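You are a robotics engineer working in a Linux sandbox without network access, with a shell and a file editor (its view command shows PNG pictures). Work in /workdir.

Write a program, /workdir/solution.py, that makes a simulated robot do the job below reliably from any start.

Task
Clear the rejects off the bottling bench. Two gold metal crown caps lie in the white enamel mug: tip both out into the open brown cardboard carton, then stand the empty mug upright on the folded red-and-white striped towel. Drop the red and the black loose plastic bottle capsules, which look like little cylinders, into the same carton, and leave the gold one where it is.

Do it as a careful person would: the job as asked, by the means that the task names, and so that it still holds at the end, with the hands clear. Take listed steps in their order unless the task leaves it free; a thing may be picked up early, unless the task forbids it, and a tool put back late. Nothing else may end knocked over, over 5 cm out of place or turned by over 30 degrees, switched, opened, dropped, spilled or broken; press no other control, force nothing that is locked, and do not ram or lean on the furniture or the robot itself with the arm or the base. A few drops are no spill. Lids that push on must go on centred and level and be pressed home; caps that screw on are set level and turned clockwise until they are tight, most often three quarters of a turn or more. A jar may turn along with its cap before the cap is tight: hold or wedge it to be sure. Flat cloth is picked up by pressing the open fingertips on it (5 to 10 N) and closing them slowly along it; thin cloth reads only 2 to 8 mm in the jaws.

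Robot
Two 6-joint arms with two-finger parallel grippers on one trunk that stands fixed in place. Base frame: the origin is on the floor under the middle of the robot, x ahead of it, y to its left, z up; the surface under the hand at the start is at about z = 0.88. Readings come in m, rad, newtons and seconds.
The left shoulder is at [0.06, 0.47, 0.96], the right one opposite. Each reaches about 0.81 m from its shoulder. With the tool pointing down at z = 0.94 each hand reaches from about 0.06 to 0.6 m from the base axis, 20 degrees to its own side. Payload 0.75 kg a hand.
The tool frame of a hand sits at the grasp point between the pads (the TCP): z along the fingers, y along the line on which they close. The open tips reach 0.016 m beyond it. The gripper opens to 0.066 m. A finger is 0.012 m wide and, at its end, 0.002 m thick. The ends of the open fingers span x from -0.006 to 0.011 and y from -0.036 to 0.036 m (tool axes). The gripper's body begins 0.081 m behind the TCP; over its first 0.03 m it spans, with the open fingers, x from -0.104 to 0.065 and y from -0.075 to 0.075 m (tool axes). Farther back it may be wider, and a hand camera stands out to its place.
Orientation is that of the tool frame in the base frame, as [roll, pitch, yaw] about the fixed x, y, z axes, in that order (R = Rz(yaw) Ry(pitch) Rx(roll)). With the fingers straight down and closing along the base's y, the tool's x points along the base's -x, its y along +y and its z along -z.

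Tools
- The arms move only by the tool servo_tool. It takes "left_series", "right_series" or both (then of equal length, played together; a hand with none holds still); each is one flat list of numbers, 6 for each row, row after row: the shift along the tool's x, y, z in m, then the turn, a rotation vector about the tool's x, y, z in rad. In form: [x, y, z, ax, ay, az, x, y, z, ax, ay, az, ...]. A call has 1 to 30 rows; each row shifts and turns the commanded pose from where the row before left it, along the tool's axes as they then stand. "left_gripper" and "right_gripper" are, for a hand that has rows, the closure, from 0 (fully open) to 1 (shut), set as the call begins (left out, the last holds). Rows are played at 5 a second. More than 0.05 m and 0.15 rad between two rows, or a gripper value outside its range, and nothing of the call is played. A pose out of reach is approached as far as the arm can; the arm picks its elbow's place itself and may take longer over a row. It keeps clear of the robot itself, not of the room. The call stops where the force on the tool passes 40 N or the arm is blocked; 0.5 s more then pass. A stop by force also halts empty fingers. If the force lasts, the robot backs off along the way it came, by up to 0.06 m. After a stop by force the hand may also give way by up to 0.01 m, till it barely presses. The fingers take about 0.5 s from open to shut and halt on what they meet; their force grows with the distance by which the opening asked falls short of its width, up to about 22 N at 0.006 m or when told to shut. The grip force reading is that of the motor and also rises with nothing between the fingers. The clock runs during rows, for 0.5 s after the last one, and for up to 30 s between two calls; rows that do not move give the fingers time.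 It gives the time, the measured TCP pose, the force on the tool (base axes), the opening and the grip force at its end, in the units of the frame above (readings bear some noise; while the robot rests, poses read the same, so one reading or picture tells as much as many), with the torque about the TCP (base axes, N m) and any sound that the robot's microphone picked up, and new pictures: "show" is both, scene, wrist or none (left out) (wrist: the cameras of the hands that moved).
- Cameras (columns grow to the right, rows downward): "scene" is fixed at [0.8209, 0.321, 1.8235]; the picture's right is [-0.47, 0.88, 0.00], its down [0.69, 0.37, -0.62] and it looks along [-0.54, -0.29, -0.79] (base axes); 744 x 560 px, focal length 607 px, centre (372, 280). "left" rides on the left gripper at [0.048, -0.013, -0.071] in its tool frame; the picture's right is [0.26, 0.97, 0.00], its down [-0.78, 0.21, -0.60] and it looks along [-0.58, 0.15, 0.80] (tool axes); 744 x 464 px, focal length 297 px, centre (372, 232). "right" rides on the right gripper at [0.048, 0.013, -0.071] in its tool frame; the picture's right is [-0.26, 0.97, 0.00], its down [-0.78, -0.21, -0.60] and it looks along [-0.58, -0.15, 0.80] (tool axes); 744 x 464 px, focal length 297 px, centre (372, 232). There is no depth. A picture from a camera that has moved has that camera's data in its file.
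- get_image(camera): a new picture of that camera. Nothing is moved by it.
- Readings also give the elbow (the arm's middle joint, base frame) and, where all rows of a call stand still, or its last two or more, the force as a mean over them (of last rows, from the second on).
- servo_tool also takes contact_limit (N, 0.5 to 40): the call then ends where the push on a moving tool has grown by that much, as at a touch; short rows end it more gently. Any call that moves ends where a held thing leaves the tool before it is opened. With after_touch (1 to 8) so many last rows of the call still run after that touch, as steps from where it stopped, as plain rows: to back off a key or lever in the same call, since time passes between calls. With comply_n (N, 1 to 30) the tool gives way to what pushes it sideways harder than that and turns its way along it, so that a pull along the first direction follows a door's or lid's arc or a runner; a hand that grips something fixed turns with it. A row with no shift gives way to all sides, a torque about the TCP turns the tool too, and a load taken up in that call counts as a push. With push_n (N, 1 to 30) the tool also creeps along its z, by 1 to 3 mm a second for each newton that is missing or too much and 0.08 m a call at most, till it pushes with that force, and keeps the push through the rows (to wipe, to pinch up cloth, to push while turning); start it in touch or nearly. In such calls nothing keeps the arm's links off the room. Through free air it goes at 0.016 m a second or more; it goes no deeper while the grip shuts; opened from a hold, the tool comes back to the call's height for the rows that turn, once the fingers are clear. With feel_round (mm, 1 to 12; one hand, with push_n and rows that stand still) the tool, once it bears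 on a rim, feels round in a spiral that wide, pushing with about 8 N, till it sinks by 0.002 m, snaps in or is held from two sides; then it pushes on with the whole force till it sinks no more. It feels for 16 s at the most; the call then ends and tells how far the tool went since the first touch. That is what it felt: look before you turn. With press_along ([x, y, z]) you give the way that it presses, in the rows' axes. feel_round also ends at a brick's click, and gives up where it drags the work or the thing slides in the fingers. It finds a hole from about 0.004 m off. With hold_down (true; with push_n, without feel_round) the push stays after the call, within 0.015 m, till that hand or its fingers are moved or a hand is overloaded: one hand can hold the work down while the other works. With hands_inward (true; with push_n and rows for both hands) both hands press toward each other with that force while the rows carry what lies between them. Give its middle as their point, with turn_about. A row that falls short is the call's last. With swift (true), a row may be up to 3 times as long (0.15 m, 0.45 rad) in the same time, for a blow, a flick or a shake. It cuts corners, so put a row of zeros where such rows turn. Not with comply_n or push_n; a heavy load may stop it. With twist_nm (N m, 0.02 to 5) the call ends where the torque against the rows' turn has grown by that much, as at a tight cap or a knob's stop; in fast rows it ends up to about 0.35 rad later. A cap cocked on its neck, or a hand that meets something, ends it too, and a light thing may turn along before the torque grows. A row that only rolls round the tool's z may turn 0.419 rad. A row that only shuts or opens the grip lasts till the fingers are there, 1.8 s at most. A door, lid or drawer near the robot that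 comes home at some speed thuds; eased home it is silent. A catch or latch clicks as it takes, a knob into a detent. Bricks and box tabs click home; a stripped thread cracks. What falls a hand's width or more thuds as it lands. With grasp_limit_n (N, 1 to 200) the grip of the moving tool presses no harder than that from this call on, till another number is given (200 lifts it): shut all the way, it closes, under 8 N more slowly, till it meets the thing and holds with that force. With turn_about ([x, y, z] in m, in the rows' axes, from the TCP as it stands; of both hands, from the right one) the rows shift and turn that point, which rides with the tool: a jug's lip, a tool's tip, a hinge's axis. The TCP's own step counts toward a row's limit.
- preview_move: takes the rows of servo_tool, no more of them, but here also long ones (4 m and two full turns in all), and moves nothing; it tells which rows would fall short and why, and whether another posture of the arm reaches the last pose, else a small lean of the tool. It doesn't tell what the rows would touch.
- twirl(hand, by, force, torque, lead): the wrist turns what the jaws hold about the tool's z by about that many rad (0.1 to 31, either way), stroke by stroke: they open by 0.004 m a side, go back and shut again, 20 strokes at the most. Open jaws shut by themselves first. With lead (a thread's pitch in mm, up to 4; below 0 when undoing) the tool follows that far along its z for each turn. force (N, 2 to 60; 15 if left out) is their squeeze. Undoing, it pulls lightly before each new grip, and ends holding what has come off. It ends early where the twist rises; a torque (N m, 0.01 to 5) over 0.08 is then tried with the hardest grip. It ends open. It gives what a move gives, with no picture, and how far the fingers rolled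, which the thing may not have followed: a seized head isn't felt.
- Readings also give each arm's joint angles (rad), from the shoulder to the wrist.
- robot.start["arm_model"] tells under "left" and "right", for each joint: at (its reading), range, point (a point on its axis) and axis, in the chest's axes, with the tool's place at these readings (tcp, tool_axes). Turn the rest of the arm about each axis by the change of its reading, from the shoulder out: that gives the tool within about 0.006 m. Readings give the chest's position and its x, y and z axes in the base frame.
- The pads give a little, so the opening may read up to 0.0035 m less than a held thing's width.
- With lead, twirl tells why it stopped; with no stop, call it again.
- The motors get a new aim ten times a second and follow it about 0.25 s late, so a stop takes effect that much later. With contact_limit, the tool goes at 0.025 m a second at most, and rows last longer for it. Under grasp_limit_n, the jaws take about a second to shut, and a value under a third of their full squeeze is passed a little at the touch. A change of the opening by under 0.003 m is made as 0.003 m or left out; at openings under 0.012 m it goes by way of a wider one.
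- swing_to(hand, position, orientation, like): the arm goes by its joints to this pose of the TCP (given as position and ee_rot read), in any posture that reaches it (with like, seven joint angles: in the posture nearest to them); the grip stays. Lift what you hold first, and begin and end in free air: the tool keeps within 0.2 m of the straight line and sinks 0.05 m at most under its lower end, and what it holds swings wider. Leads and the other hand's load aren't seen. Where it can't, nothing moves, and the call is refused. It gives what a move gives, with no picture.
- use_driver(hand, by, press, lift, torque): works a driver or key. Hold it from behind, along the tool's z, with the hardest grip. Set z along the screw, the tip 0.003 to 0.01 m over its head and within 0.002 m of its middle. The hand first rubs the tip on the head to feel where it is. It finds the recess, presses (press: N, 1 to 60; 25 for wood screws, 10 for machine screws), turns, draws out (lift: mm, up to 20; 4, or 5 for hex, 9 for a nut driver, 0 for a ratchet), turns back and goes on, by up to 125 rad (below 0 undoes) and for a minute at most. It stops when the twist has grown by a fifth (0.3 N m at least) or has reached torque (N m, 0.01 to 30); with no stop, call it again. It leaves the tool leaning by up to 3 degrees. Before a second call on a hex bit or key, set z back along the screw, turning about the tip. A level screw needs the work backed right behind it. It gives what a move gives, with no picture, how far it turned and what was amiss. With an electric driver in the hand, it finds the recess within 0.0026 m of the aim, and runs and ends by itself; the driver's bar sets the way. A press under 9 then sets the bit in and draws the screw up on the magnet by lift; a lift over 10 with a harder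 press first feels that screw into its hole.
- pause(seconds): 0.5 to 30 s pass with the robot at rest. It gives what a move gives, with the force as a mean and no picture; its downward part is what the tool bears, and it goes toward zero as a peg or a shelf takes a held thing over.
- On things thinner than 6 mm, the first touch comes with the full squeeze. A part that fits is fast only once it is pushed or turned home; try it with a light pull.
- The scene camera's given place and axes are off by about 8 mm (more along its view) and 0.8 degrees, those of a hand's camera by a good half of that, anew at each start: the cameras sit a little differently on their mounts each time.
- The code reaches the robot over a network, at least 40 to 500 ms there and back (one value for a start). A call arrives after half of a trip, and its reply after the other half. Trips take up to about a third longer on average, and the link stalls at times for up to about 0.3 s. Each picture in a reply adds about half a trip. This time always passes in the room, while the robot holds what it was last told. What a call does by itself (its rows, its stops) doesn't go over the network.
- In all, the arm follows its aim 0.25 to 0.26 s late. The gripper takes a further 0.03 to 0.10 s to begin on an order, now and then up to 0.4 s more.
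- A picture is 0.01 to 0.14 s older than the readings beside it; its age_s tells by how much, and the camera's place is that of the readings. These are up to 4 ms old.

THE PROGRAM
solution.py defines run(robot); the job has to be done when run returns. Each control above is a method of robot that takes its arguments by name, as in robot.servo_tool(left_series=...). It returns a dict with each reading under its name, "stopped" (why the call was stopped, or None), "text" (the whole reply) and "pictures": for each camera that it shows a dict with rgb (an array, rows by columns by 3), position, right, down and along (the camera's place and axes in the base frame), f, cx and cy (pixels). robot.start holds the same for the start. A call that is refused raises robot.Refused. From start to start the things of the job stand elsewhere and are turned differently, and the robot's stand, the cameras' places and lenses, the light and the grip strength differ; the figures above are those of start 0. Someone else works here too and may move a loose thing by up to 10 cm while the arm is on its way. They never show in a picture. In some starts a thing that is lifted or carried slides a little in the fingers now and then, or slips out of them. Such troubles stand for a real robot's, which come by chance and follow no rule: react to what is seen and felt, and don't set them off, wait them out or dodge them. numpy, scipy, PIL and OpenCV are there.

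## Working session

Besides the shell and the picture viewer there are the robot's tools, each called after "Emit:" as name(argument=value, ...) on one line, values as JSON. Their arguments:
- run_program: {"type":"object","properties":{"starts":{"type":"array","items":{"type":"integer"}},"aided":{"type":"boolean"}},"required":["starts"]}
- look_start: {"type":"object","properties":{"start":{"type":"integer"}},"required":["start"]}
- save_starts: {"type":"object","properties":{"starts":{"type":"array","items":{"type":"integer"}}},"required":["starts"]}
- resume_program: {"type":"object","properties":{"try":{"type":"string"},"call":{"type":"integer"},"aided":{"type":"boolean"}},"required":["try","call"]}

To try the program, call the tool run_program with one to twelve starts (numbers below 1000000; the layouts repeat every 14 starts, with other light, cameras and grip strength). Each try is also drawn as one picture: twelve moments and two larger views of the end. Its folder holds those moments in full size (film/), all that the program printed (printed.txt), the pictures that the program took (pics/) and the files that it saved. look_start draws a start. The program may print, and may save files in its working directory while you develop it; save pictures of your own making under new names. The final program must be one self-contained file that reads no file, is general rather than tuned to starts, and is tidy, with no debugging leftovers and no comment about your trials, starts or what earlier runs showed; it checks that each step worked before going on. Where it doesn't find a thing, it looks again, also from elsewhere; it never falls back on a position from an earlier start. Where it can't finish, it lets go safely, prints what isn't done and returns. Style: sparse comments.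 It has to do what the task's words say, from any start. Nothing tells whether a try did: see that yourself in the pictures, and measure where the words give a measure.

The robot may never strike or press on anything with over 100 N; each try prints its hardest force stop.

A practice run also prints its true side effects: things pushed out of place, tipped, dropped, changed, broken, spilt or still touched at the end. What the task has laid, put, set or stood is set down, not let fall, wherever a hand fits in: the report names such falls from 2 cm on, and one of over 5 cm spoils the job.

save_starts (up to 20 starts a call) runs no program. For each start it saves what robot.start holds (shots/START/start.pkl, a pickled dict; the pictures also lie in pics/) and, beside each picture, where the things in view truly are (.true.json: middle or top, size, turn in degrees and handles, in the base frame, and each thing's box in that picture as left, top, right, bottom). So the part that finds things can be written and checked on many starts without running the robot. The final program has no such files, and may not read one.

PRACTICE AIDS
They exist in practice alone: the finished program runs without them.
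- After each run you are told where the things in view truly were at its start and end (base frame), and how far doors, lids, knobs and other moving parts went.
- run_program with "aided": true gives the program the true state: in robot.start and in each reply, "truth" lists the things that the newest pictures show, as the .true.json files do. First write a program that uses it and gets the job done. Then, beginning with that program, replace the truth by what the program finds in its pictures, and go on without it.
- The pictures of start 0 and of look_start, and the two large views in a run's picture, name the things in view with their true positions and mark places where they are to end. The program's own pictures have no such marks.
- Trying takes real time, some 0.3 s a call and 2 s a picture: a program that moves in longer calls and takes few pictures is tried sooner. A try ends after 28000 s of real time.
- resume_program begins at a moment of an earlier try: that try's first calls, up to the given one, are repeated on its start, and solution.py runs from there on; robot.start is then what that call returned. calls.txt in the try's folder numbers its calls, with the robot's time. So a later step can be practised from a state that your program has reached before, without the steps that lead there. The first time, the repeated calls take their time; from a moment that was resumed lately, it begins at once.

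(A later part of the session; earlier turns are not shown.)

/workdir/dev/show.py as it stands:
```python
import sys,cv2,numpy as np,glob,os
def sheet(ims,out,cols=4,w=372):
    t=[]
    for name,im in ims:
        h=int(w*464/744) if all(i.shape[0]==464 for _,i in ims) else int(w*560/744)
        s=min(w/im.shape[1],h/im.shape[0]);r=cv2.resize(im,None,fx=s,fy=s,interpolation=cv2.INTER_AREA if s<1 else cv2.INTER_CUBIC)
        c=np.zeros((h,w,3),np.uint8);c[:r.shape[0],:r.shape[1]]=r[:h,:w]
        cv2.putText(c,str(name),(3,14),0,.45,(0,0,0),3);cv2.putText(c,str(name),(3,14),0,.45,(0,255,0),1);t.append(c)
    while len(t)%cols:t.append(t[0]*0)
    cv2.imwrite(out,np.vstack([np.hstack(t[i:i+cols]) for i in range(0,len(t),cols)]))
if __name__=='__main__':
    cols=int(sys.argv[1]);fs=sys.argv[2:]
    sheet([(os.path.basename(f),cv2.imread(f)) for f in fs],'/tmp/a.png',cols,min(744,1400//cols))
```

```bash
cd /workdir; cat > dev/data.py <<'E'
import json,pickle,numpy as np,glob,os
def load(s):
    d=pickle.load(open(f'/workdir/shots/{s}/start.pkl','rb'))
    d['true']={c:json.load(open(f'/workdir/shots/{s}/pics/000_{c}.true.json'))['things'] for c in ('scene','left','right')}
    return d
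_L={}
def layout(s):
    k=s%14
    if k not in _L:
        T={}
        for f in glob.glob('/workdir/shots/*'):
            n=int(os.path.basename(f))
            if n%14==k:
                for c in ('scene','left','right'):
                    for t in json.load(open(f'{f}/pics/000_{c}.true.json'))['things']:
                        T[(t['name'],tuple(t['centre']))]=t
        _L[k]=list(T.values())
    return _L[k]
def get(s,name): return [t for t in layout(s) if t['name']==name]
STARTS=sorted(int(os.path.basename(f)) for f in glob.glob('/workdir/shots/*'))
E
python3 - <<'E'
import sys;sys.path.insert(0,'dev')
from data import *
import cv2
from show import sheet
for k in (0,5,9):
    print(k,sorted((t['name'],t['centre']) for t in layout(k) if 'bottle' in t['name'] or 'capsule' in t['name'] or 'mug' in t['name']))
# brightness / cast statistics of table
rows=[]
for s in STARTS:
    d=load(s);r=[s]
    for c in ('scene','left','right'):
        p=d['pictures'][c];A=np.array([p['right'],p['down'],p['along']])
        X,Y=np.meshgrid(np.arange(.3,.7,.01),np.arange(-.6,.6,.01));P=np.stack([X.ravel(),Y.ravel(),0*X.ravel()+.88],1)
        q=(P-p['position'])@A.T;ok=q[:,2]>.05;uv=(q[ok,:2]/q[ok,2:]*p['f']+[p['cx'],p['cy']]).astype(int)
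        h,w=p['rgb'].shape[:2];uv=uv[(uv>=0).all(1)&(uv[:,0]<w)&(uv[:,1]<h)]
        v=p['rgb'][uv[:,1],uv[:,0]].astype(float);v=v[v[:,1]>.6*np.percentile(v[:,1],85)]
        r+=list(np.median(v,0))
    rows.append(r)
R=np.array(rows)
for j in (1,4,7):
    print('G',np.percentile(R[:,j+1],[0,5,50,95,100]),'R/G',np.percentile(R[:,j]/R[:,j+1],[0,5,50,95,100]).round(2),'B/G',np.percentile(R[:,j+2]/R[:,j+1],[0,5,50,95,100]).round(2))
o=R[np.argsort(R[:,2]),0].astype(int);o2=R[np.argsort(R[:,3]/R[:,2]),0].astype(int)
sel=list(o[:2])+list(o[-3:])+[o2[0]]
sheet([(s,cv2.imread(f'shots/{s}/pics/000_scene.png')) for s in sel],'/tmp/a.png',3,470)
E
```

```text
0 [('corked bottle', [0.514, 0.25, 1.03]), ('corked bottle', [0.529, 0.58, 1.03]), ('enamel mug', [0.339, -0.165, 0.92]), ('juice bottle', [0.529, -0.17, 0.995]), ('shrink capsule', [0.277, 0.397, 0.905]), ('shrink capsule', [0.444, 0.337, 0.905]), ('shrink capsule', [0.529, 0.42, 0.905])]
5 [('corked bottle', [0.702, 0.53, 1.03]), ('enamel mug', [0.512, -0.215, 0.92]), ('shrink capsule', [0.508, 0.335, 0.905]), ('shrink capsule', [0.542, 0.257, 0.905])]
9 [('corked bottle', [0.64, 0.474, 1.03]), ('enamel mug', [0.45, -0.271, 0.92]), ('juice bottle', [0.64, -0.276, 0.995]), ('shrink capsule', [0.475, 0.28, 0.905]), ('shrink capsule', [0.535, 0.266, 0.905]), ('shrink capsule', [0.64, 0.314, 0.905])]
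G [148.  160.  185.  213.3 247. ] R/G [1.03 1.1  1.17 1.25 1.42] B/G [0.68 0.7  0.77 0.83 0.84]
G [138.   166.85 189.   228.3  240.  ] R/G [1.06 1.08 1.15 1.22 1.34] B/G [0.66 0.71 0.75 0.82 0.86]
G [147.   151.95 174.   207.1  231.  ] R/G [1.1  1.14 1.2  1.27 1.29] B/G [0.67 0.69 0.73 0.79 0.82]
```

View /tmp/a.png

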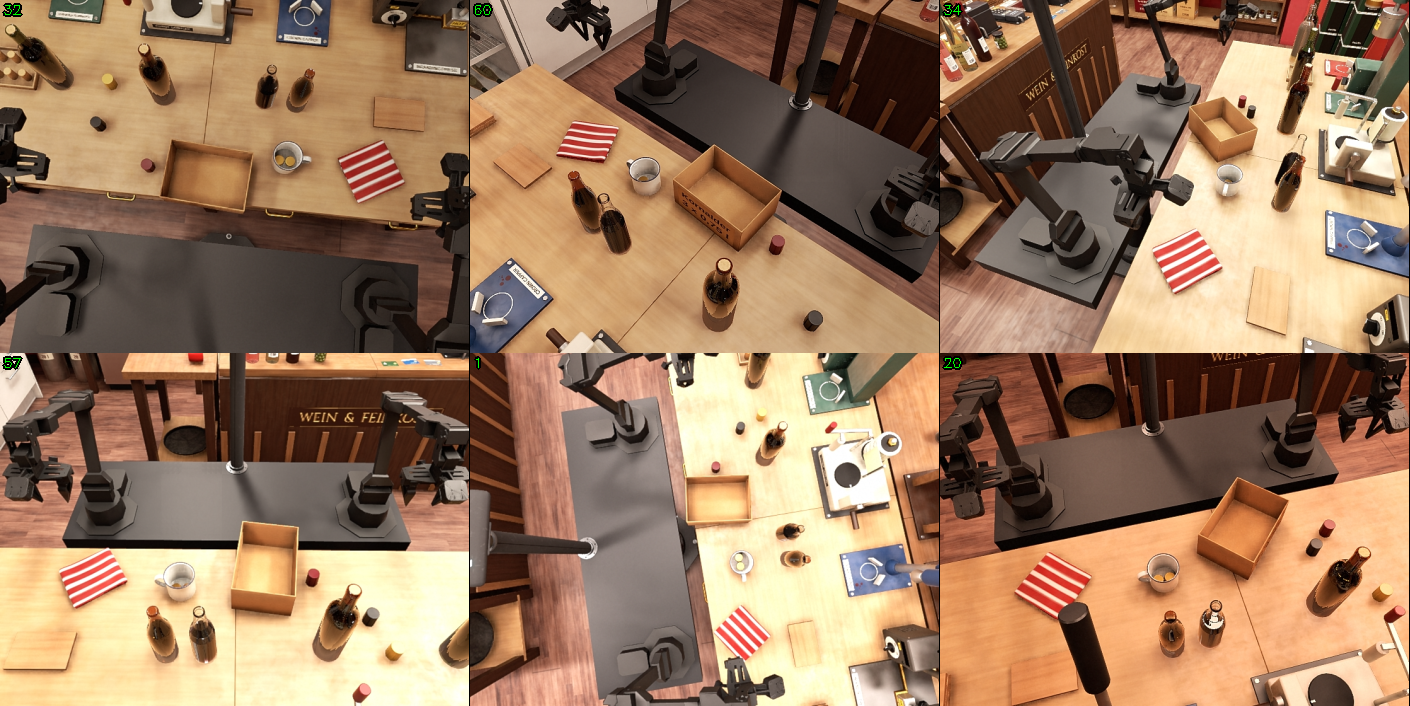

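```bash
cd /workdir; cat > dev/p1_head.py <<'E'
"""Clear the rejects off the bottling bench.

The right hand tips the mug out over the carton and stands it on the towel; the left hand
drops the red and the black capsule into the carton. Things are found roughly with the
scene camera and then measured against the fingers with the hand cameras.
"""
from collections import namedtuple

import cv2
import numpy as np
from scipy import ndimage
from scipy.optimize import least_squares
from scipy.spatial.transform import Rotation

BENCH = 0.88
MUG_RADIUS, MUG_HEIGHT = 0.041, 0.078
CARTON_HALF, CARTON_TOP = np.array([0.12, 0.085]), BENCH + 0.11
TOWEL_HALF, TOWEL_TOP = 0.079, BENCH + 0.017
CAPSULE_RADIUS, CAPSULE_HEIGHT = 0.0175, 0.05
# Outlines of the bottles as (height, radius).
BOTTLES = (
    np.array([[0, 0.0375], [0.185, 0.0375], [0.23, 0.016], [0.30, 0.015]]),
    np.array([[0, 0.031], [0.125, 0.031], [0.185, 0.015], [0.23, 0.013]]),
)
FULL_OPENING = 0.066
UP = np.array([0.0, 0.0, 1.0])
rad = np.radians
norm = np.linalg.norm

Box = namedtuple("Box", "xy yaw score")
Bottle = namedtuple("Bottle", "xy outline")
Capsule = namedtuple("Capsule", "middle axis score")


def at(xy, z):
    xy = np.asarray(xy, float)[..., :2]
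    return np.concatenate([xy, np.broadcast_to(z, xy.shape[:-1])[..., None]], -1)


def heading(angle):
    return np.stack([np.cos(angle), np.sin(angle), np.zeros_like(angle)], -1)


def wrap(angle):
    return (angle + np.pi) % (2 * np.pi) - np.pi


def turn(axis, angle):
    c, s = np.cos(angle), np.sin(angle)
    if axis == "z":
        return np.array([[c, -s, 0], [s, c, 0], [0, 0, 1.0]])
    return np.array([[c, 0, s], [0, 1.0, 0], [-s, 0, c]])


def around(xy, reach):
    return xy[0] - reach, xy[0] + reach, xy[1] - reach, xy[1] + reach


def grid(area, step):
    xs, ys = np.arange(area[0], area[1], step), np.arange(area[2], area[3], step)
    return np.stack(np.meshgrid(xs, ys, indexing="ij"), -1)


def peaks(score, size, count):
    top = np.argwhere(score == ndimage.maximum_filter(score, size))
    return [tuple(i) for i in top[np.argsort(-score[tuple(top.T)])[:count]]]


def ramp(value, low, high):
    return np.clip((value - low) / (high - low), 0, 1)


def circle(middle, radius, axis=UP, count=32):
    u = np.cross(axis, [0.6, 0.0, 0.8] if abs(axis[2]) > 0.95 else UP)
    u /= norm(u)
    t = np.arange(count)[:, None] * 2 * np.pi / count
    return middle + radius * (np.cos(t) * u + np.sin(t) * np.cross(axis, u))


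E
cat > dev/p2_vis.py <<'E'
class View:
    """A picture with its camera; colours are logarithms relative to the bench top's."""

    def __init__(self, picture, shift=0.0):
        self.origin = np.array(picture["position"], float) + shift
        self.axes = np.array([picture[k] for k in ("right", "down", "along")], float)
        self.f, self.middle = picture["f"], np.array([picture["cx"], picture["cy"]]) - 0.5
        rgb = cv2.GaussianBlur(np.asarray(picture["rgb"], np.float32), (0, 0), 0.7)
        self.free = np.ones(rgb.shape[:2], np.float32)
        top = at(grid((0.3, 0.7, -0.7, 0.7), 0.01), BENCH)
        seen = self.pick(rgb, top)[self.pick(self.free, top) > 0.99]
        if len(seen) < 100:
            seen = rgb[::8, ::8].reshape(-1, 3)
        bench = np.median(seen[seen[:, 1] >= 0.7 * np.percentile(seen[:, 1], 85)], axis=0)
        self.colour = np.log((rgb / bench + 0.06) / 1.06).astype(np.float32)
        r, g, b = cv2.split(self.colour)
        self.light, self.red, self.blue = g, r - g, b - g

    def project(self, points):
        q = (points - self.origin) @ self.axes.T
        return np.where(q[..., 2:] > 0.005, q[..., :2] / np.maximum(q[..., 2:], 0.005) * self.f + self.middle, -1e4)

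    def ray(self, pixel):
        return np.append((np.asarray(pixel) - self.middle) / self.f, 1) @ self.axes

    def depth(self, point):
        return (point - self.origin) @ self.axes[2]

    @staticmethod
    def sample(image, pixels):
        flat = pixels.reshape(-1, 2).astype(np.float32)
        rows = np.pad(flat, ((0, -len(flat) % 1024), (0, 0))).reshape(-1, 1024, 2)
        values = cv2.remap(image, rows, None, cv2.INTER_LINEAR, borderMode=cv2.BORDER_CONSTANT)
        return values.reshape(-1, *image.shape[2:])[:len(flat)].reshape(pixels.shape[:-1] + image.shape[2:])

    def pick(self, image, points):
        return self.sample(image, self.project(points))

    def cover(self, points):
        mask = np.zeros(self.free.shape, np.uint8)
        pixels = self.project(points[self.depth(points) > 0.005])
        if len(pixels) > 2:
            cv2.fillConvexPoly(mask, cv2.convexHull(np.round(pixels).astype(np.int32)), 1)
        return mask > 0

    def hide(self, points):
        self.free[self.cover(points)] = 0

    def hide_balls(self, balls):
        for ball, pixel in zip(balls, self.project(balls[:, :3])):
            if self.depth(ball[:3]) > 0.2:
                size = 1.1 * self.f * ball[3] / self.depth(ball[:3])
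                cv2.circle(self.free, (int(pixel[0]), int(pixel[1])), int(size) + 1, 0, -1)

    def mean(self, image, points, unseen=0.0):
        """Mean over the last axis of points, of what is in sight; with the share in sight."""
        pixels = self.project(points)
        weight = self.sample(self.free, pixels)
        total = (self.sample(image, pixels) * weight).sum(-1)
        share = weight.mean(-1)
        return (total / weight.shape[-1] + unseen * 0.02) / (share + 0.02), share


def outline_points(view, feet, outline, grow, count=7):
    """Points along the silhouettes of upright round things that stand at feet."""
    towards = view.origin - feet
    facing = np.arctan2(towards[..., 1], towards[..., 0])[..., None]
    arc = np.linspace(-1.3, 1.3, count)
    heights = np.linspace(0, outline[-1, 0], count)
    radii = np.interp(heights, *outline.T) + grow
    angle = np.concatenate([arc, arc + np.pi, np.full(count, np.pi / 2), np.full(count, -np.pi / 2)])
    radius = np.concatenate([np.full(count, radii[0]), np.full(count, radii[-1]), radii, radii])
    height = np.concatenate([np.zeros(count), np.full(count, heights[-1]), heights, heights])
    return feet[..., None, :] + heading(facing + angle) * radius[:, None] + height[:, None] * UP


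def find_mug(view, area, base=BENCH):
    """The dark ring of the rim around a white inside: (middle of the rim, score)."""
    best = None, 0.0
    places = grid(around(area[::2], 0.05)[:1] + (area[1] + 0.05, area[2] - 0.05, area[3] + 0.05), 0.002)
    distance = norm(np.indices((51, 51)) - 25, axis=0) * 0.002
    ring = np.exp(-((distance - MUG_RADIUS) / 0.002) ** 2).astype(np.float32)
    disc = (distance < MUG_RADIUS - 0.006).astype(np.float32)
    near = view.origin[2] - base < 0.5
    for rise in (-0.016, -0.008, 0, 0.008, 0.016) if near else (0,):
        plane = at(places, base + MUG_HEIGHT + rise)
        free = view.pick(view.free, plane)
        red = view.pick(view.colour, plane)[..., 0]
        line = cv2.morphologyEx(red, cv2.MORPH_BLACKHAT, cv2.getStructuringElement(cv2.MORPH_ELLIPSE, (7, 7)))
        line = ramp(line, 0.04, 0.7 if near else 0.35)
        white = ramp(view.pick(view.blue, plane), 0.02, 0.14) * ramp(red, -1.3, -0.9)
        white *= 1 - ramp(view.pick(view.red, plane), 0.0, 0.15)

        def share(image, kernel):
            seen = cv2.filter2D(free, -1, kernel / kernel.sum())
            return cv2.filter2D(image * free, -1, kernel / kernel.sum()) / np.maximum(seen, 0.6)

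        score = (share(line, ring) - 0.7 * share(line, disc)) * ramp(share(white, disc), 0.1, 0.5)
        score = score[25:-25, 25:-25]
        index = np.unravel_index(score.argmax(), score.shape)
        if score[index] > best[1]:
            best = plane[25:-25, 25:-25][index], float(score[index])
    return best


def box_edges(xy, yaw, half, count):
    """Points along the four sides of a rectangle, and their outward normals."""
    t = np.linspace(-0.92, 0.92, count)
    one = np.ones(count)
    local = np.concatenate([np.c_[one, t], np.c_[-one, t], np.c_[t, one], np.c_[t, -one]]) * half
    normal = np.repeat([[1, 0], [-1, 0], [0, 1], [0, -1]], count, axis=0)
    spin = turn("z", yaw)[:2, :2]
    return xy + local @ spin.T, normal @ spin.T


def carton_score(view, xy, yaw):
    """How well the rim, the foot and the colour of a carton at these places fit the picture."""
    offset, normal = box_edges(np.zeros(2), yaw, CARTON_HALF - 0.001, 16)
    points = xy[..., None, :] + offset

    def step(z, a, b):
        first, second = (view.pick(view.colour, at(points + normal * d, z)) for d in (a, b))
        return first - second

    facing = ((view.origin[:2] - points) * normal).sum(-1) > 0.1
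    inner, outer = step(CARTON_TOP, 0, -0.005), step(CARTON_TOP, 0, 0.005)
    line = ramp(np.minimum(inner[..., 1], np.where(facing, outer[..., 1], 1)), 0, 0.2)
    border = ramp(norm(inner - outer, axis=-1), 0.04, 0.35)
    rim = np.where(facing, 0.7 * line + 0.3 * border, 0.4 * line + 0.6 * border)
    foot = ramp(step(BENCH, 0.005, -0.005)[..., 2], 0.03, 0.35)
    weights = [view.pick(view.free, at(points, CARTON_TOP)), 0.6 * facing * view.pick(view.free, at(points, BENCH))]
    edges = ((rim * weights[0] + foot * weights[1]).sum(-1) + 2) / ((weights[0] + weights[1]).sum(-1) + 10)
    inside = np.concatenate([offset * 0.92, offset[::2] * 0.6])
    brown = ramp(view.blue, 0.0, -0.08) * ramp(view.light, -1.8, -1.4) * ramp(view.red, 0.7, 0.5)
    return edges * ramp(view.mean(brown, at(xy[..., None, :] + inside, CARTON_TOP), 0.3)[0], 0.1, 0.75)


def find_carton(view, area):
    middle = np.array([area[0] + area[1], area[2] + area[3]]) / 2
    reach = np.hypot(area[1] - area[0], area[3] - area[2]) / 2 + 0.13
    local = grid(around((0, 0), reach), 0.003)
    brown = ramp(view.blue, 0.0, -0.08) * ramp(view.light, -1.8, -1.4)
    a, b = np.round(CARTON_HALF / 0.003).astype(int)
    guesses = []
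    for yaw in rad(np.arange(0, 180, 3)):
        places = middle + local @ turn("z", yaw)[:2, :2].T
        pixels = view.project(at(places, CARTON_TOP))
        colour, free = view.sample(view.colour, pixels), view.sample(view.free, pixels)
        score = 0
        for axis, (across, along) in enumerate(((a, b), (b, a))):
            edge = ramp(norm(np.diff(colour, axis=axis, prepend=0), axis=-1), 0.03, 0.25) * free + 0.35 * (1 - free)
            edge = ndimage.uniform_filter1d(ndimage.maximum_filter1d(edge, 2, axis), 2 * along, 1 - axis)
            score = score + np.roll(edge, across, axis) + np.roll(edge, -across, axis)
        filled = ndimage.uniform_filter(view.sample(brown, pixels) * free + 0.5 * (1 - free), (2 * a, 2 * b))
        inside = (places > area[::2]).all(-1) & (places < area[1::2]).all(-1)
        score = score * ramp(filled, 0.1, 0.6) * inside
        guesses += [(score[i], places[i], yaw) for i in peaks(score, 7, 2)]
    guesses.sort(key=lambda guess: -guess[0])
    best = Box(middle, 0.0, 0.0)
    for _, xy, yaw in guesses[:8]:
        for spread, span in ((0.003, 1.5), (0.001, 0.5)):
            places = xy + grid(around((0, 0), 2 * spread + 1e-6), spread).reshape(-1, 2)
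            yaws = yaw + rad([-span, 0, span])
            scores = np.array([carton_score(view, places, y) for y in yaws])
            i, j = np.unravel_index(scores.argmax(), scores.shape)
            xy, yaw = places[j], yaws[i]
        if scores[i, j] > best.score:
            best = Box(xy, yaw, float(scores[i, j]))
    return best


def towel_signs(view, places):
    """+1 where the view shows striped cloth at these places, -1 where it shows bare bench."""
    plane = at(places, TOWEL_TOP)
    free, light = view.pick(view.free, plane) > 0.99, view.pick(view.light, plane)
    red = (view.pick(view.red, plane) > 0.45) & (view.pick(view.blue, plane) > 0.0) & (light > -2) & free
    red = ndimage.binary_opening(red, np.ones((2, 2)))
    disc = cv2.getStructuringElement(cv2.MORPH_ELLIPSE, (13, 13))
    cloth = cv2.morphologyEx(red.astype(np.uint8), cv2.MORPH_CLOSE, disc) > 0
    white = (view.pick(view.blue, plane) > 0.1) & (light > -0.3)
    bare = ~cloth & ~white & (light > -0.8) & (view.pick(view.red, plane) < 0.2)
    return (cloth.astype(np.float32) - bare) * free


def find_towel(view, area):
    """The square that best holds the stripes; its score is the share of it that was seen."""
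    middle = np.array([area[0] + area[1], area[2] + area[3]]) / 2
    reach = np.hypot(area[1] - area[0], area[3] - area[2]) / 2 + 0.12
    local = grid(around((0, 0), reach), 0.002)
    signs, size = towel_signs(view, middle + local), len(local)
    best = Box(middle, 0.0, 0.0)
    for yaw in rad(np.arange(0, 90, 3)):
        offsets = local @ turn("z", yaw)[:2, :2].T
        turned = view.sample(signs, (offsets[..., ::-1] + reach) / 0.002)
        places = middle + offsets
        inside = (places > area[::2]).all(-1) & (places < area[1::2]).all(-1)
        score = ndimage.uniform_filter(turned, round(TOWEL_HALF / 0.001)) * inside
        if score.max() > best.score:
            best = Box(places[score > score.max() - 0.004].mean(0), yaw, float(score.max()))
    return best


def capsule_signs(view, colour):
    if colour == "red":
        return ramp(view.red - 0.25 * np.clip(-view.light - 0.6, 0, 1), 0.1, 0.25) * ramp(view.blue, -0.04, 0.1)
    return ramp(view.light, -0.45, -0.8) * ramp(view.red, 0.12, 0.0) * ramp(view.blue, -0.04, 0.08)


def capsule_points(middle, axis, grow=0.0, count=24):
    ends = [middle + axis * side * (CAPSULE_HEIGHT / 2 + grow) for side in (-1, 1)]
    return np.concatenate([circle(end, CAPSULE_RADIUS + grow, axis, count) for end in ends])


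def find_capsules(view, colour, area, count=3):
    """Patches of this colour that are the shape of a capsule, standing or lying, best first."""
    signs = capsule_signs(view, colour).astype(np.float32)
    places = at(grid(area, 0.004), BENCH + 0.02)
    core = view.mean(signs, places[..., None, :] + circle(0, 0.009, view.axes[2], 8))[0]
    halo = view.mean(signs, places[..., None, :] + circle(0, 0.042, view.axes[2], 16), 0.5)[0]
    rough = ndimage.uniform_filter(core - halo, 3)
    found = []
    for index in peaks(rough, 11, count + 2):
        if rough[index] < 0.15:
            break
        best = None
        for axis in [UP] + list(heading(rad(np.arange(0, 180, 15)))):
            middle = at(places[index], BENCH + (CAPSULE_HEIGHT / 2 if axis[2] else CAPSULE_RADIUS))
            body, wide = (view.cover(capsule_points(middle, axis, grow)) for grow in (0, 0.008))
            if not body.any():
                continue
            margin = int(0.02 * view.f / view.depth(middle)) + 1
            rows, columns = ndimage.find_objects(wide.astype(np.uint8))[0]
            shifts = []
            for mask in (body, wide & ~body):
                kernel = mask[rows, columns].astype(np.float32) / max(mask.sum(), 1)
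                window = (slice(rows.start, rows.stop + 2 * margin), slice(columns.start, columns.stop + 2 * margin))
                free, sign = (np.pad(image, margin)[window] for image in (view.free, signs))
                seen = cv2.matchTemplate(free, kernel, cv2.TM_CCORR)
                shifts.append(cv2.matchTemplate(sign * free, kernel, cv2.TM_CCORR) / np.maximum(seen, 0.7))
            score = shifts[0] - shifts[1] + 0.04 * axis[2]
            row, column = np.unravel_index(score.argmax(), score.shape)
            if best is None or score[row, column] > best.score:
                ray = view.ray(view.project(middle) + [column - margin, row - margin])
                middle = view.origin + ray * (middle[2] - view.origin[2]) / ray[2]
                best = Capsule(middle, axis, float(score[row, column]))
        if best and all(norm(best.middle - other.middle) > 0.02 for other in found):
            found.append(best)
    return sorted(found, key=lambda capsule: -capsule.score)[:count]


def bottle_points(bottle, grow=0.0):
    return np.concatenate([circle(at(bottle.xy, BENCH + h), r + grow, count=12) for h, r in bottle.outline])


def find_bottles(view, area):
    """Dark upright silhouettes of either bottle size, strongest first."""
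    dark = (ramp(view.light, -0.12, -0.6) * ramp(view.red, 1.2, 0.9)).astype(np.float32)
    feet = at(grid(area, 0.006), BENCH)
    guesses = []
    for outline in BOTTLES:
        inner, seen = view.mean(dark, outline_points(view, feet, outline, -0.006, 9))
        core = view.mean(dark, outline_points(view, feet, outline * [1, 0.3], 0, 5))[0]
        outer = view.mean(dark, outline_points(view, feet, outline, 0.007, 9), 0.5)[0]
        score = (np.minimum(inner, core) - outer) * ramp(seen, 0.2, 0.6)
        guesses += [(score[i], Bottle(feet[i][:2], outline)) for i in peaks(score, 9, 8)]
    bottles = []
    for score, bottle in sorted(guesses, key=lambda guess: -guess[0]):
        if score > 0.2 and all(norm(bottle.xy - other[1].xy) > 0.06 for other in bottles):
            bottles.append((score, bottle))
    return bottles


E
cat > dev/lib.py <<'E'
import glob
exec(''.join(open(f).read() for f in sorted(glob.glob('/workdir/dev/p[0-9]_*.py'))))
np.set_printoptions(precision=3,suppress=True,linewidth=200)
E
cat > dev/t_scene.py <<'E'
import sys,time;sys.path.insert(0,'/workdir/dev')
from lib import *;from data import *
for s in STARTS[:int(sys.argv[1])]:
    d=load(s);v=View(d['pictures']['scene']);t=[time.time()]
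    mug=np.array(get(s,'enamel mug')[0]['centre'][:2]);C=get(s,'empty waste carton')[0];T=get(s,'folded tea towel')[0]
    caps=np.array(sorted(c['centre'][:2] for c in get(s,'shrink capsule')))[:2]
    m,ms=find_mug(v,(.2,.68,-.6,.2));t.append(time.time())
    e=m[:2]-mug
    c=find_carton(v,(.2,.68,-.3,.4));t.append(time.time())
    w=find_towel(v,(.2,.68,-.8,0));t.append(time.time())
    out=f'{s:3d} mug {e*1000} {ms:.2f} car {norm(c.xy-C["centre"][:2]-e)*1000:.0f} {(np.degrees(c.yaw)-C["yaw"]+90)%180-90:.0f} {c.score:.2f} tow {norm(w.xy-T["centre"][:2]-e)*1000:.0f} {w.score:.2f}'
    for col in ('red','black'):
        f=find_capsules(v,col,(.2,.68,0,.7));t.append(time.time())
        out+=f' {col} '+' '.join(f'[{norm(caps-k.middle[:2]+e,axis=1).min()*1000:.0f} {k.score:.2f}{"" if k.axis[2] else "L"}]' for k in f[:2])
    if s==0: print(np.diff(t))
    np.set_printoptions(precision=0);print(out)
E
python3 dev/t_scene.py 40
```

```text
Traceback (most recent call last):
  File "/workdir/dev/t_scene.py", line 13, in <module>
    f=find_capsules(v,col,(.2,.68,0,.7));t.append(time.time())
  File "<string>", line 317, in find_capsules
cv2.error: OpenCV(4.12.0) /io/opencv/modules/imgproc/src/templmatch.cpp:1168: error: (-215:Assertion failed) (depth == CV_8U || depth == CV_32F) && type == _templ.type() && _img.dims() <= 2 in function 'matchTemplate'
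```

```bash
cd /workdir; sed -i 's|kernel = mask\[rows, columns\].astype(np.float32) / max(mask.sum(), 1)|kernel = np.float32(mask[rows, columns] / max(mask.sum(), 1))|' dev/p2_vis.py; python3 dev/t_scene.py 40
```

```text
[0.06  1.77  0.734 0.14  0.301]
  0 mug [-19.  15.] 0.29 car 12 -1 0.83 tow 6 0.81 red [18 0.59] [188 0.20] black [177 0.49L] [261 0.30]
  1 mug [18. 16.] 0.11 car 8 -1 0.75 tow 7 0.71 red [7 0.57] [217 0.47L] black [317 0.20L] [20 0.11]
  2 mug [  33. -123.] 0.26 car 130 1 0.80 tow 124 0.64 red [133 0.35] [265 0.27] black [84 0.25] [202 0.22]
  3 mug [ 0. 13.] 0.20 car 16 -1 0.84 tow 8 0.72 red [17 0.48] [379 0.18] black [243 0.37L] [201 0.31L]
  4 mug [-4. -7.] 0.26 car 8 0 0.75 tow 8 0.83 red [11 0.46] [223 0.24L] black [308 0.48L] [252 0.47]
  5 mug [-270.    3.] 0.25 car 259 0 0.74 tow 261 0.70 red [234 0.33] [38 0.21L] black [262 0.22]
  6 mug [-12.  15.] 0.28 car 11 -1 0.80 tow 16 0.75 red [12 0.43] [229 0.31] black [213 0.43] [216 0.39]
  7 mug [ 9. 45.] 0.44 car 12 -0 0.77 tow 4 0.83 red [10 0.59] black [180 0.36L] [270 0.36L]
  8 mug [14. 32.] 0.38 car 17 0 0.70 tow 2 0.76 red [18 0.59] [223 0.12] black [175 0.52] [19 0.44]
  9 mug [-208. -327.] 0.26 car 380 -0 0.64 tow 387 0.76 red [367 0.29] [213 0.22] black [478 0.42L] [364 0.39]
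 10 mug [-4. 21.] 0.21 car 10 -0 0.81 tow 13 0.73 red [5 0.30] [176 0.20] black [211 0.29L] [159 0.28L]
 11 mug [-184.  268.] 0.13 car 324 0 0.74 tow 332 0.65 red [307 0.09] black [449 0.32L] [521 0.31L]
 12 mug [-2. 20.] 0.31 car 14 1 0.69 tow 14 0.68 red [16 0.28] [147 0.13] black [229 0.40] [291 0.22L]
 13 mug [-12.   8.] 0.30 car 13 0 0.75 tow 17 0.77 red [36 0.33] [139 0.23] black [173 0.43L] [311 0.24]
 14 mug [-21.  -3.] 0.24 car 7 0 0.67 tow 13 0.80 red [7 0.55] [214 0.14] black [169 0.16L]
 15 mug [-24.  40.] 0.34 car 17 -1 0.69 tow 7 0.72 red [28 0.58] [263 0.20] black [154 0.58L] [188 0.58L]
 16 mug [-181. -147.] 0.28 car 245 2 0.75 tow 246 0.71 red [237 0.58] [78 0.16] black [25 0.66L] [10 0.65L]
 17 mug [24.  7.] 0.32 car 12 0 0.73 tow 12 0.71 red [18 0.37] [256 0.11] black [210 0.39] [247 0.33L]
 18 mug [-16.  27.] 0.22 car 13 0 0.82 tow 14 0.82 red [5 0.42] [97 0.20L] black [252 0.45L] [295 0.38L]
 19 mug [20.  1.] 0.34 car 22 -1 0.74 tow 16 0.78 red [29 0.30] [290 0.20] black [336 0.45] [407 0.40L]
 20 mug [-32.  43.] 0.30 car 12 0 0.77 tow 20 0.76 red [4 0.32] [280 0.25] black [136 0.09]
 21 mug [ 135. -201.] 0.29 car 246 -2 0.66 tow 245 0.72 red [245 0.34] [301 0.30] black [142 0.22] [126 0.12]
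 22 mug [ 0. 12.] 0.32 car 14 1 0.73 tow 12 0.70 red [22 0.39] [373 0.14L] black [165 0.60L] [212 0.38L]
 23 mug [-188. -313.] 0.21 car 363 1 0.78 tow 365 0.73 red [350 0.30] [410 0.20L] black [390 0.41] [158 0.31L]
 24 mug [-4. -1.] 0.35 car 19 0 0.58 tow 10 0.80 red [144 0.41] [28 0.33] black [27 0.26] [266 0.20]
 25 mug [10. 10.] 0.41 car 13 0 0.75 tow 20 0.75 red [7 0.34] [156 0.22] black [227 0.49] [194 0.41L]
 26 mug [-250. -150.] 0.33 car 279 0 0.75 tow 279 0.71 red [231 0.33] [262 0.21L] black [357 0.19]
 27 mug [12. 30.] 0.23 car 11 1 0.81 tow 11 0.81 red [8 0.51] [242 0.14L] black [183 0.48] [347 0.43L]
 28 mug [1. 5.] 0.22 car 12 0 0.76 tow 10 0.83 red [13 0.54] black [234 0.45L] [71 0.42]
 29 mug [ 2. 26.] 0.37 car 13 -0 0.77 tow 14 0.73 red [10 0.39] [328 0.16L] black [171 0.45L] [244 0.42]
 30 mug [-151. -197.] 0.43 car 247 -0 0.64 tow 257 0.76 red [250 0.35] [256 0.22L] black [344 0.43L] [236 0.39L]
 31 mug [-10.  11.] 0.28 car 11 -1 0.84 tow 3 0.85 red [8 0.54] black [302 0.48] [254 0.44]
 32 mug [ 8. 25.] 0.29 car 12 0 0.86 tow 12 0.73 red [10 0.65] black [242 0.49L] [314 0.48L]
 33 mug [-312.  379.] 0.20 car 519 -0 0.68 tow 510 0.74 red [420 0.27] [587 0.13] black [250 0.27] [476 0.14]
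 34 mug [-246. -457.] 0.22 car 550 -0 0.74 tow 537 0.69 red [576 0.26] black [584 0.09]
 35 mug [-149. -151.] 0.23 car 226 0 0.75 tow 229 0.74 red [244 0.33L] [255 0.19] black [114 0.41L] [213 0.40L]
 36 mug [4. 6.] 0.33 car 14 1 0.71 tow 17 0.71 red [13 0.35] [309 0.18L] black [281 0.43L] [196 0.41L]
 37 mug [-250.  451.] 0.32 car 547 -0 0.74 tow 543 0.79 red [518 0.35] [528 0.23] black [301 0.51L] [343 0.47L]
 38 mug [-170. -109.] 0.27 car 212 0 0.81 tow 220 0.65 red [210 0.57] [26 0.13] black [389 0.50L] [66 0.37L]
 39 mug [8. 6.] 0.36 car 23 0 0.64 tow 10 0.72 red [24 0.41] [163 0.21L] black [179 0.42L] [179 0.41]
```

```bash
cd /workdir; cat > dev/t_col.py <<'E'
import sys,time;sys.path.insert(0,'/workdir/dev')
from lib import *;from data import *
S={};tiles=[];mt=[]
for s in STARTS:
    d=load(s)
    for cam in ('scene','left'):
        v=View(d['pictures'][cam]);rgb=d['pictures'][cam]['rgb']
        caps=np.array(sorted(c['centre'][:2] for c in get(s,'shrink capsule')))
        for t in d['true'][cam]:
            if 'box' not in t: continue
            l,u,r,b=t['box'];cx,cy=(l+r)//2,(u+b)//2;w=max(1,(r-l)//4);h=max(1,(b-u)//4)
            sl=(slice(cy-h,cy+h+1),slice(cx-w,cx+w+1))
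            f=np.stack([v.light[sl].ravel(),v.red[sl].ravel(),v.blue[sl].ravel()],1)
            n=t['name']
            if n=='shrink capsule':
                if len(caps)==3 and t['centre'][:2]==list(caps[2]): n='gold'
                else: n='redcap' if np.median(f[:,1])>.25 else 'blackcap'
                if cam=='scene' and n!='gold' and s<32 and 20<cx<724 and 20<cy<540: tiles.append(rgb[cy-20:cy+20,cx-20:cx+20])
            if n=='enamel mug' and cam=='scene' and s<24: mt.append(rgb[cy-40:cy+40,cx-40:cx+40])
            S.setdefault((cam,n),[]).append(f)
for k in sorted(S):
    f=np.concatenate(S[k]);print(k,*[np.percentile(f[:,j],[2,10,50,90,98]).round(2) for j in range(3)])
A=np.vstack([np.hstack(tiles[i:i+16]) for i in range(0,48,16)]);B=np.vstack([np.hstack(mt[i:i+8]) for i in range(0,24,8)])
cv2.imwrite('/tmp/a.png',cv2.resize(np.vstack([A,B])[...,::-1],None,fx=2,fy=2,interpolation=cv2.INTER_CUBIC))
E
python3 dev/t_col.py
```

```text
('left', 'blackcap') [-2.01 -1.82 -0.98 -0.65 -0.39] [-0.08 -0.07  0.01  0.28  0.33] [-0.34 -0.27  0.11  0.19  0.21]
('left', 'cork tray') [-1.26 -0.98 -0.39  0.04  0.13] [-0.05 -0.01  0.13  0.33  0.39] [-0.51 -0.39 -0.14 -0.    0.04]
('left', 'corked bottle') [-2.8  -2.64 -1.55 -1.05 -0.03] [-0.09  0.01  0.24  0.41  0.7 ] [-0.54 -0.41 -0.17  0.08  0.18]
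('left', 'empty waste carton') [-1.58 -1.07 -0.59 -0.2  -0.11] [0.07 0.11 0.3  0.41 0.48] [-0.52 -0.4  -0.29 -0.15 -0.1 ]
('left', 'gold') [-0.56 -0.43 -0.25  0.1   0.12] [-0.06 -0.04  0.13  0.21  0.25] [-0.72 -0.68 -0.63 -0.29 -0.2 ]
('left', 'new cork') [-1.02 -0.84 -0.57 -0.02  0.12] [-0.04  0.02  0.26  0.33  0.37] [-0.42 -0.37 -0.29 -0.05  0.01]
('left', 'redcap') [-2.17 -1.99 -0.89 -0.52 -0.4 ] [0.23 0.31 0.57 1.09 1.21] [-0.24 -0.15  0.18  0.25  0.28]
('left', 'ribbon drawer') [-1.24 -1.12 -0.66  0.11  0.17] [-0.06 -0.05  0.15  0.26  0.31] [-0.61 -0.54 -0.2   0.    0.04]
('scene', 'blackcap') [-2.23 -1.95 -0.72 -0.41 -0.28] [-0.13 -0.09 -0.03  0.32  0.39] [-0.43 -0.34  0.14  0.23  0.24]
('scene', 'cork tray') [-1.07 -0.86 -0.32 -0.04  0.15] [-0.06  0.01  0.1   0.31  0.35] [-0.51 -0.43 -0.13 -0.01  0.03]
('scene', 'corked bottle') [-2.71 -2.36 -1.38 -0.22  0.08] [-0.05  0.01  0.24  0.41  0.61] [-0.61 -0.47 -0.24  0.01  0.09]
('scene', 'crown cap') [-0.69 -0.49 -0.17  0.06  0.15] [-0.1  -0.03  0.07  0.17  0.21] [-0.57 -0.53 -0.42 -0.19  0.12]
('scene', 'empty waste carton') [-1.2  -0.83 -0.23 -0.03  0.02] [0.01 0.04 0.13 0.35 0.43] [-0.48 -0.36 -0.19 -0.11 -0.07]
('scene', 'enamel mug') [-0.91 -0.65 -0.3   0.02  0.14] [-0.13 -0.1  -0.03  0.08  0.16] [-0.49 -0.28  0.1   0.2   0.24]
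('scene', 'folded tea towel') [-1.29 -1.18 -0.74  0.18  0.25] [-0.13 -0.09  0.55  1.01  1.09] [0.02 0.06 0.14 0.22 0.27]
('scene', 'gold') [-0.79 -0.66 -0.16  0.2   0.22] [-0.13 -0.08  0.06  0.3   0.34] [-0.82 -0.76 -0.27 -0.02  0.06]
('scene', 'juice bottle') [-2.39 -1.79 -1.39 -0.71 -0.09] [-0.01  0.13  0.29  0.39  0.56] [-0.6  -0.5  -0.36 -0.03  0.09]
('scene', 'new cork') [-1.02 -0.86 -0.61 -0.14  0.15] [-0.12  0.06  0.26  0.33  0.41] [-0.5  -0.42 -0.32 -0.1   0.  ]
('scene', 'redcap') [-2.39 -2.21 -1.58 -0.47 -0.29] [-0.06  0.21  0.48  1.08  1.19] [-0.42 -0.31 -0.07  0.24  0.29]
('scene', 'wooden box lid') [-1.52 -0.22 -0.13 -0.06 -0.02] [0.03 0.05 0.09 0.13 0.17] [-0.17 -0.15 -0.11 -0.07 -0.03]
```

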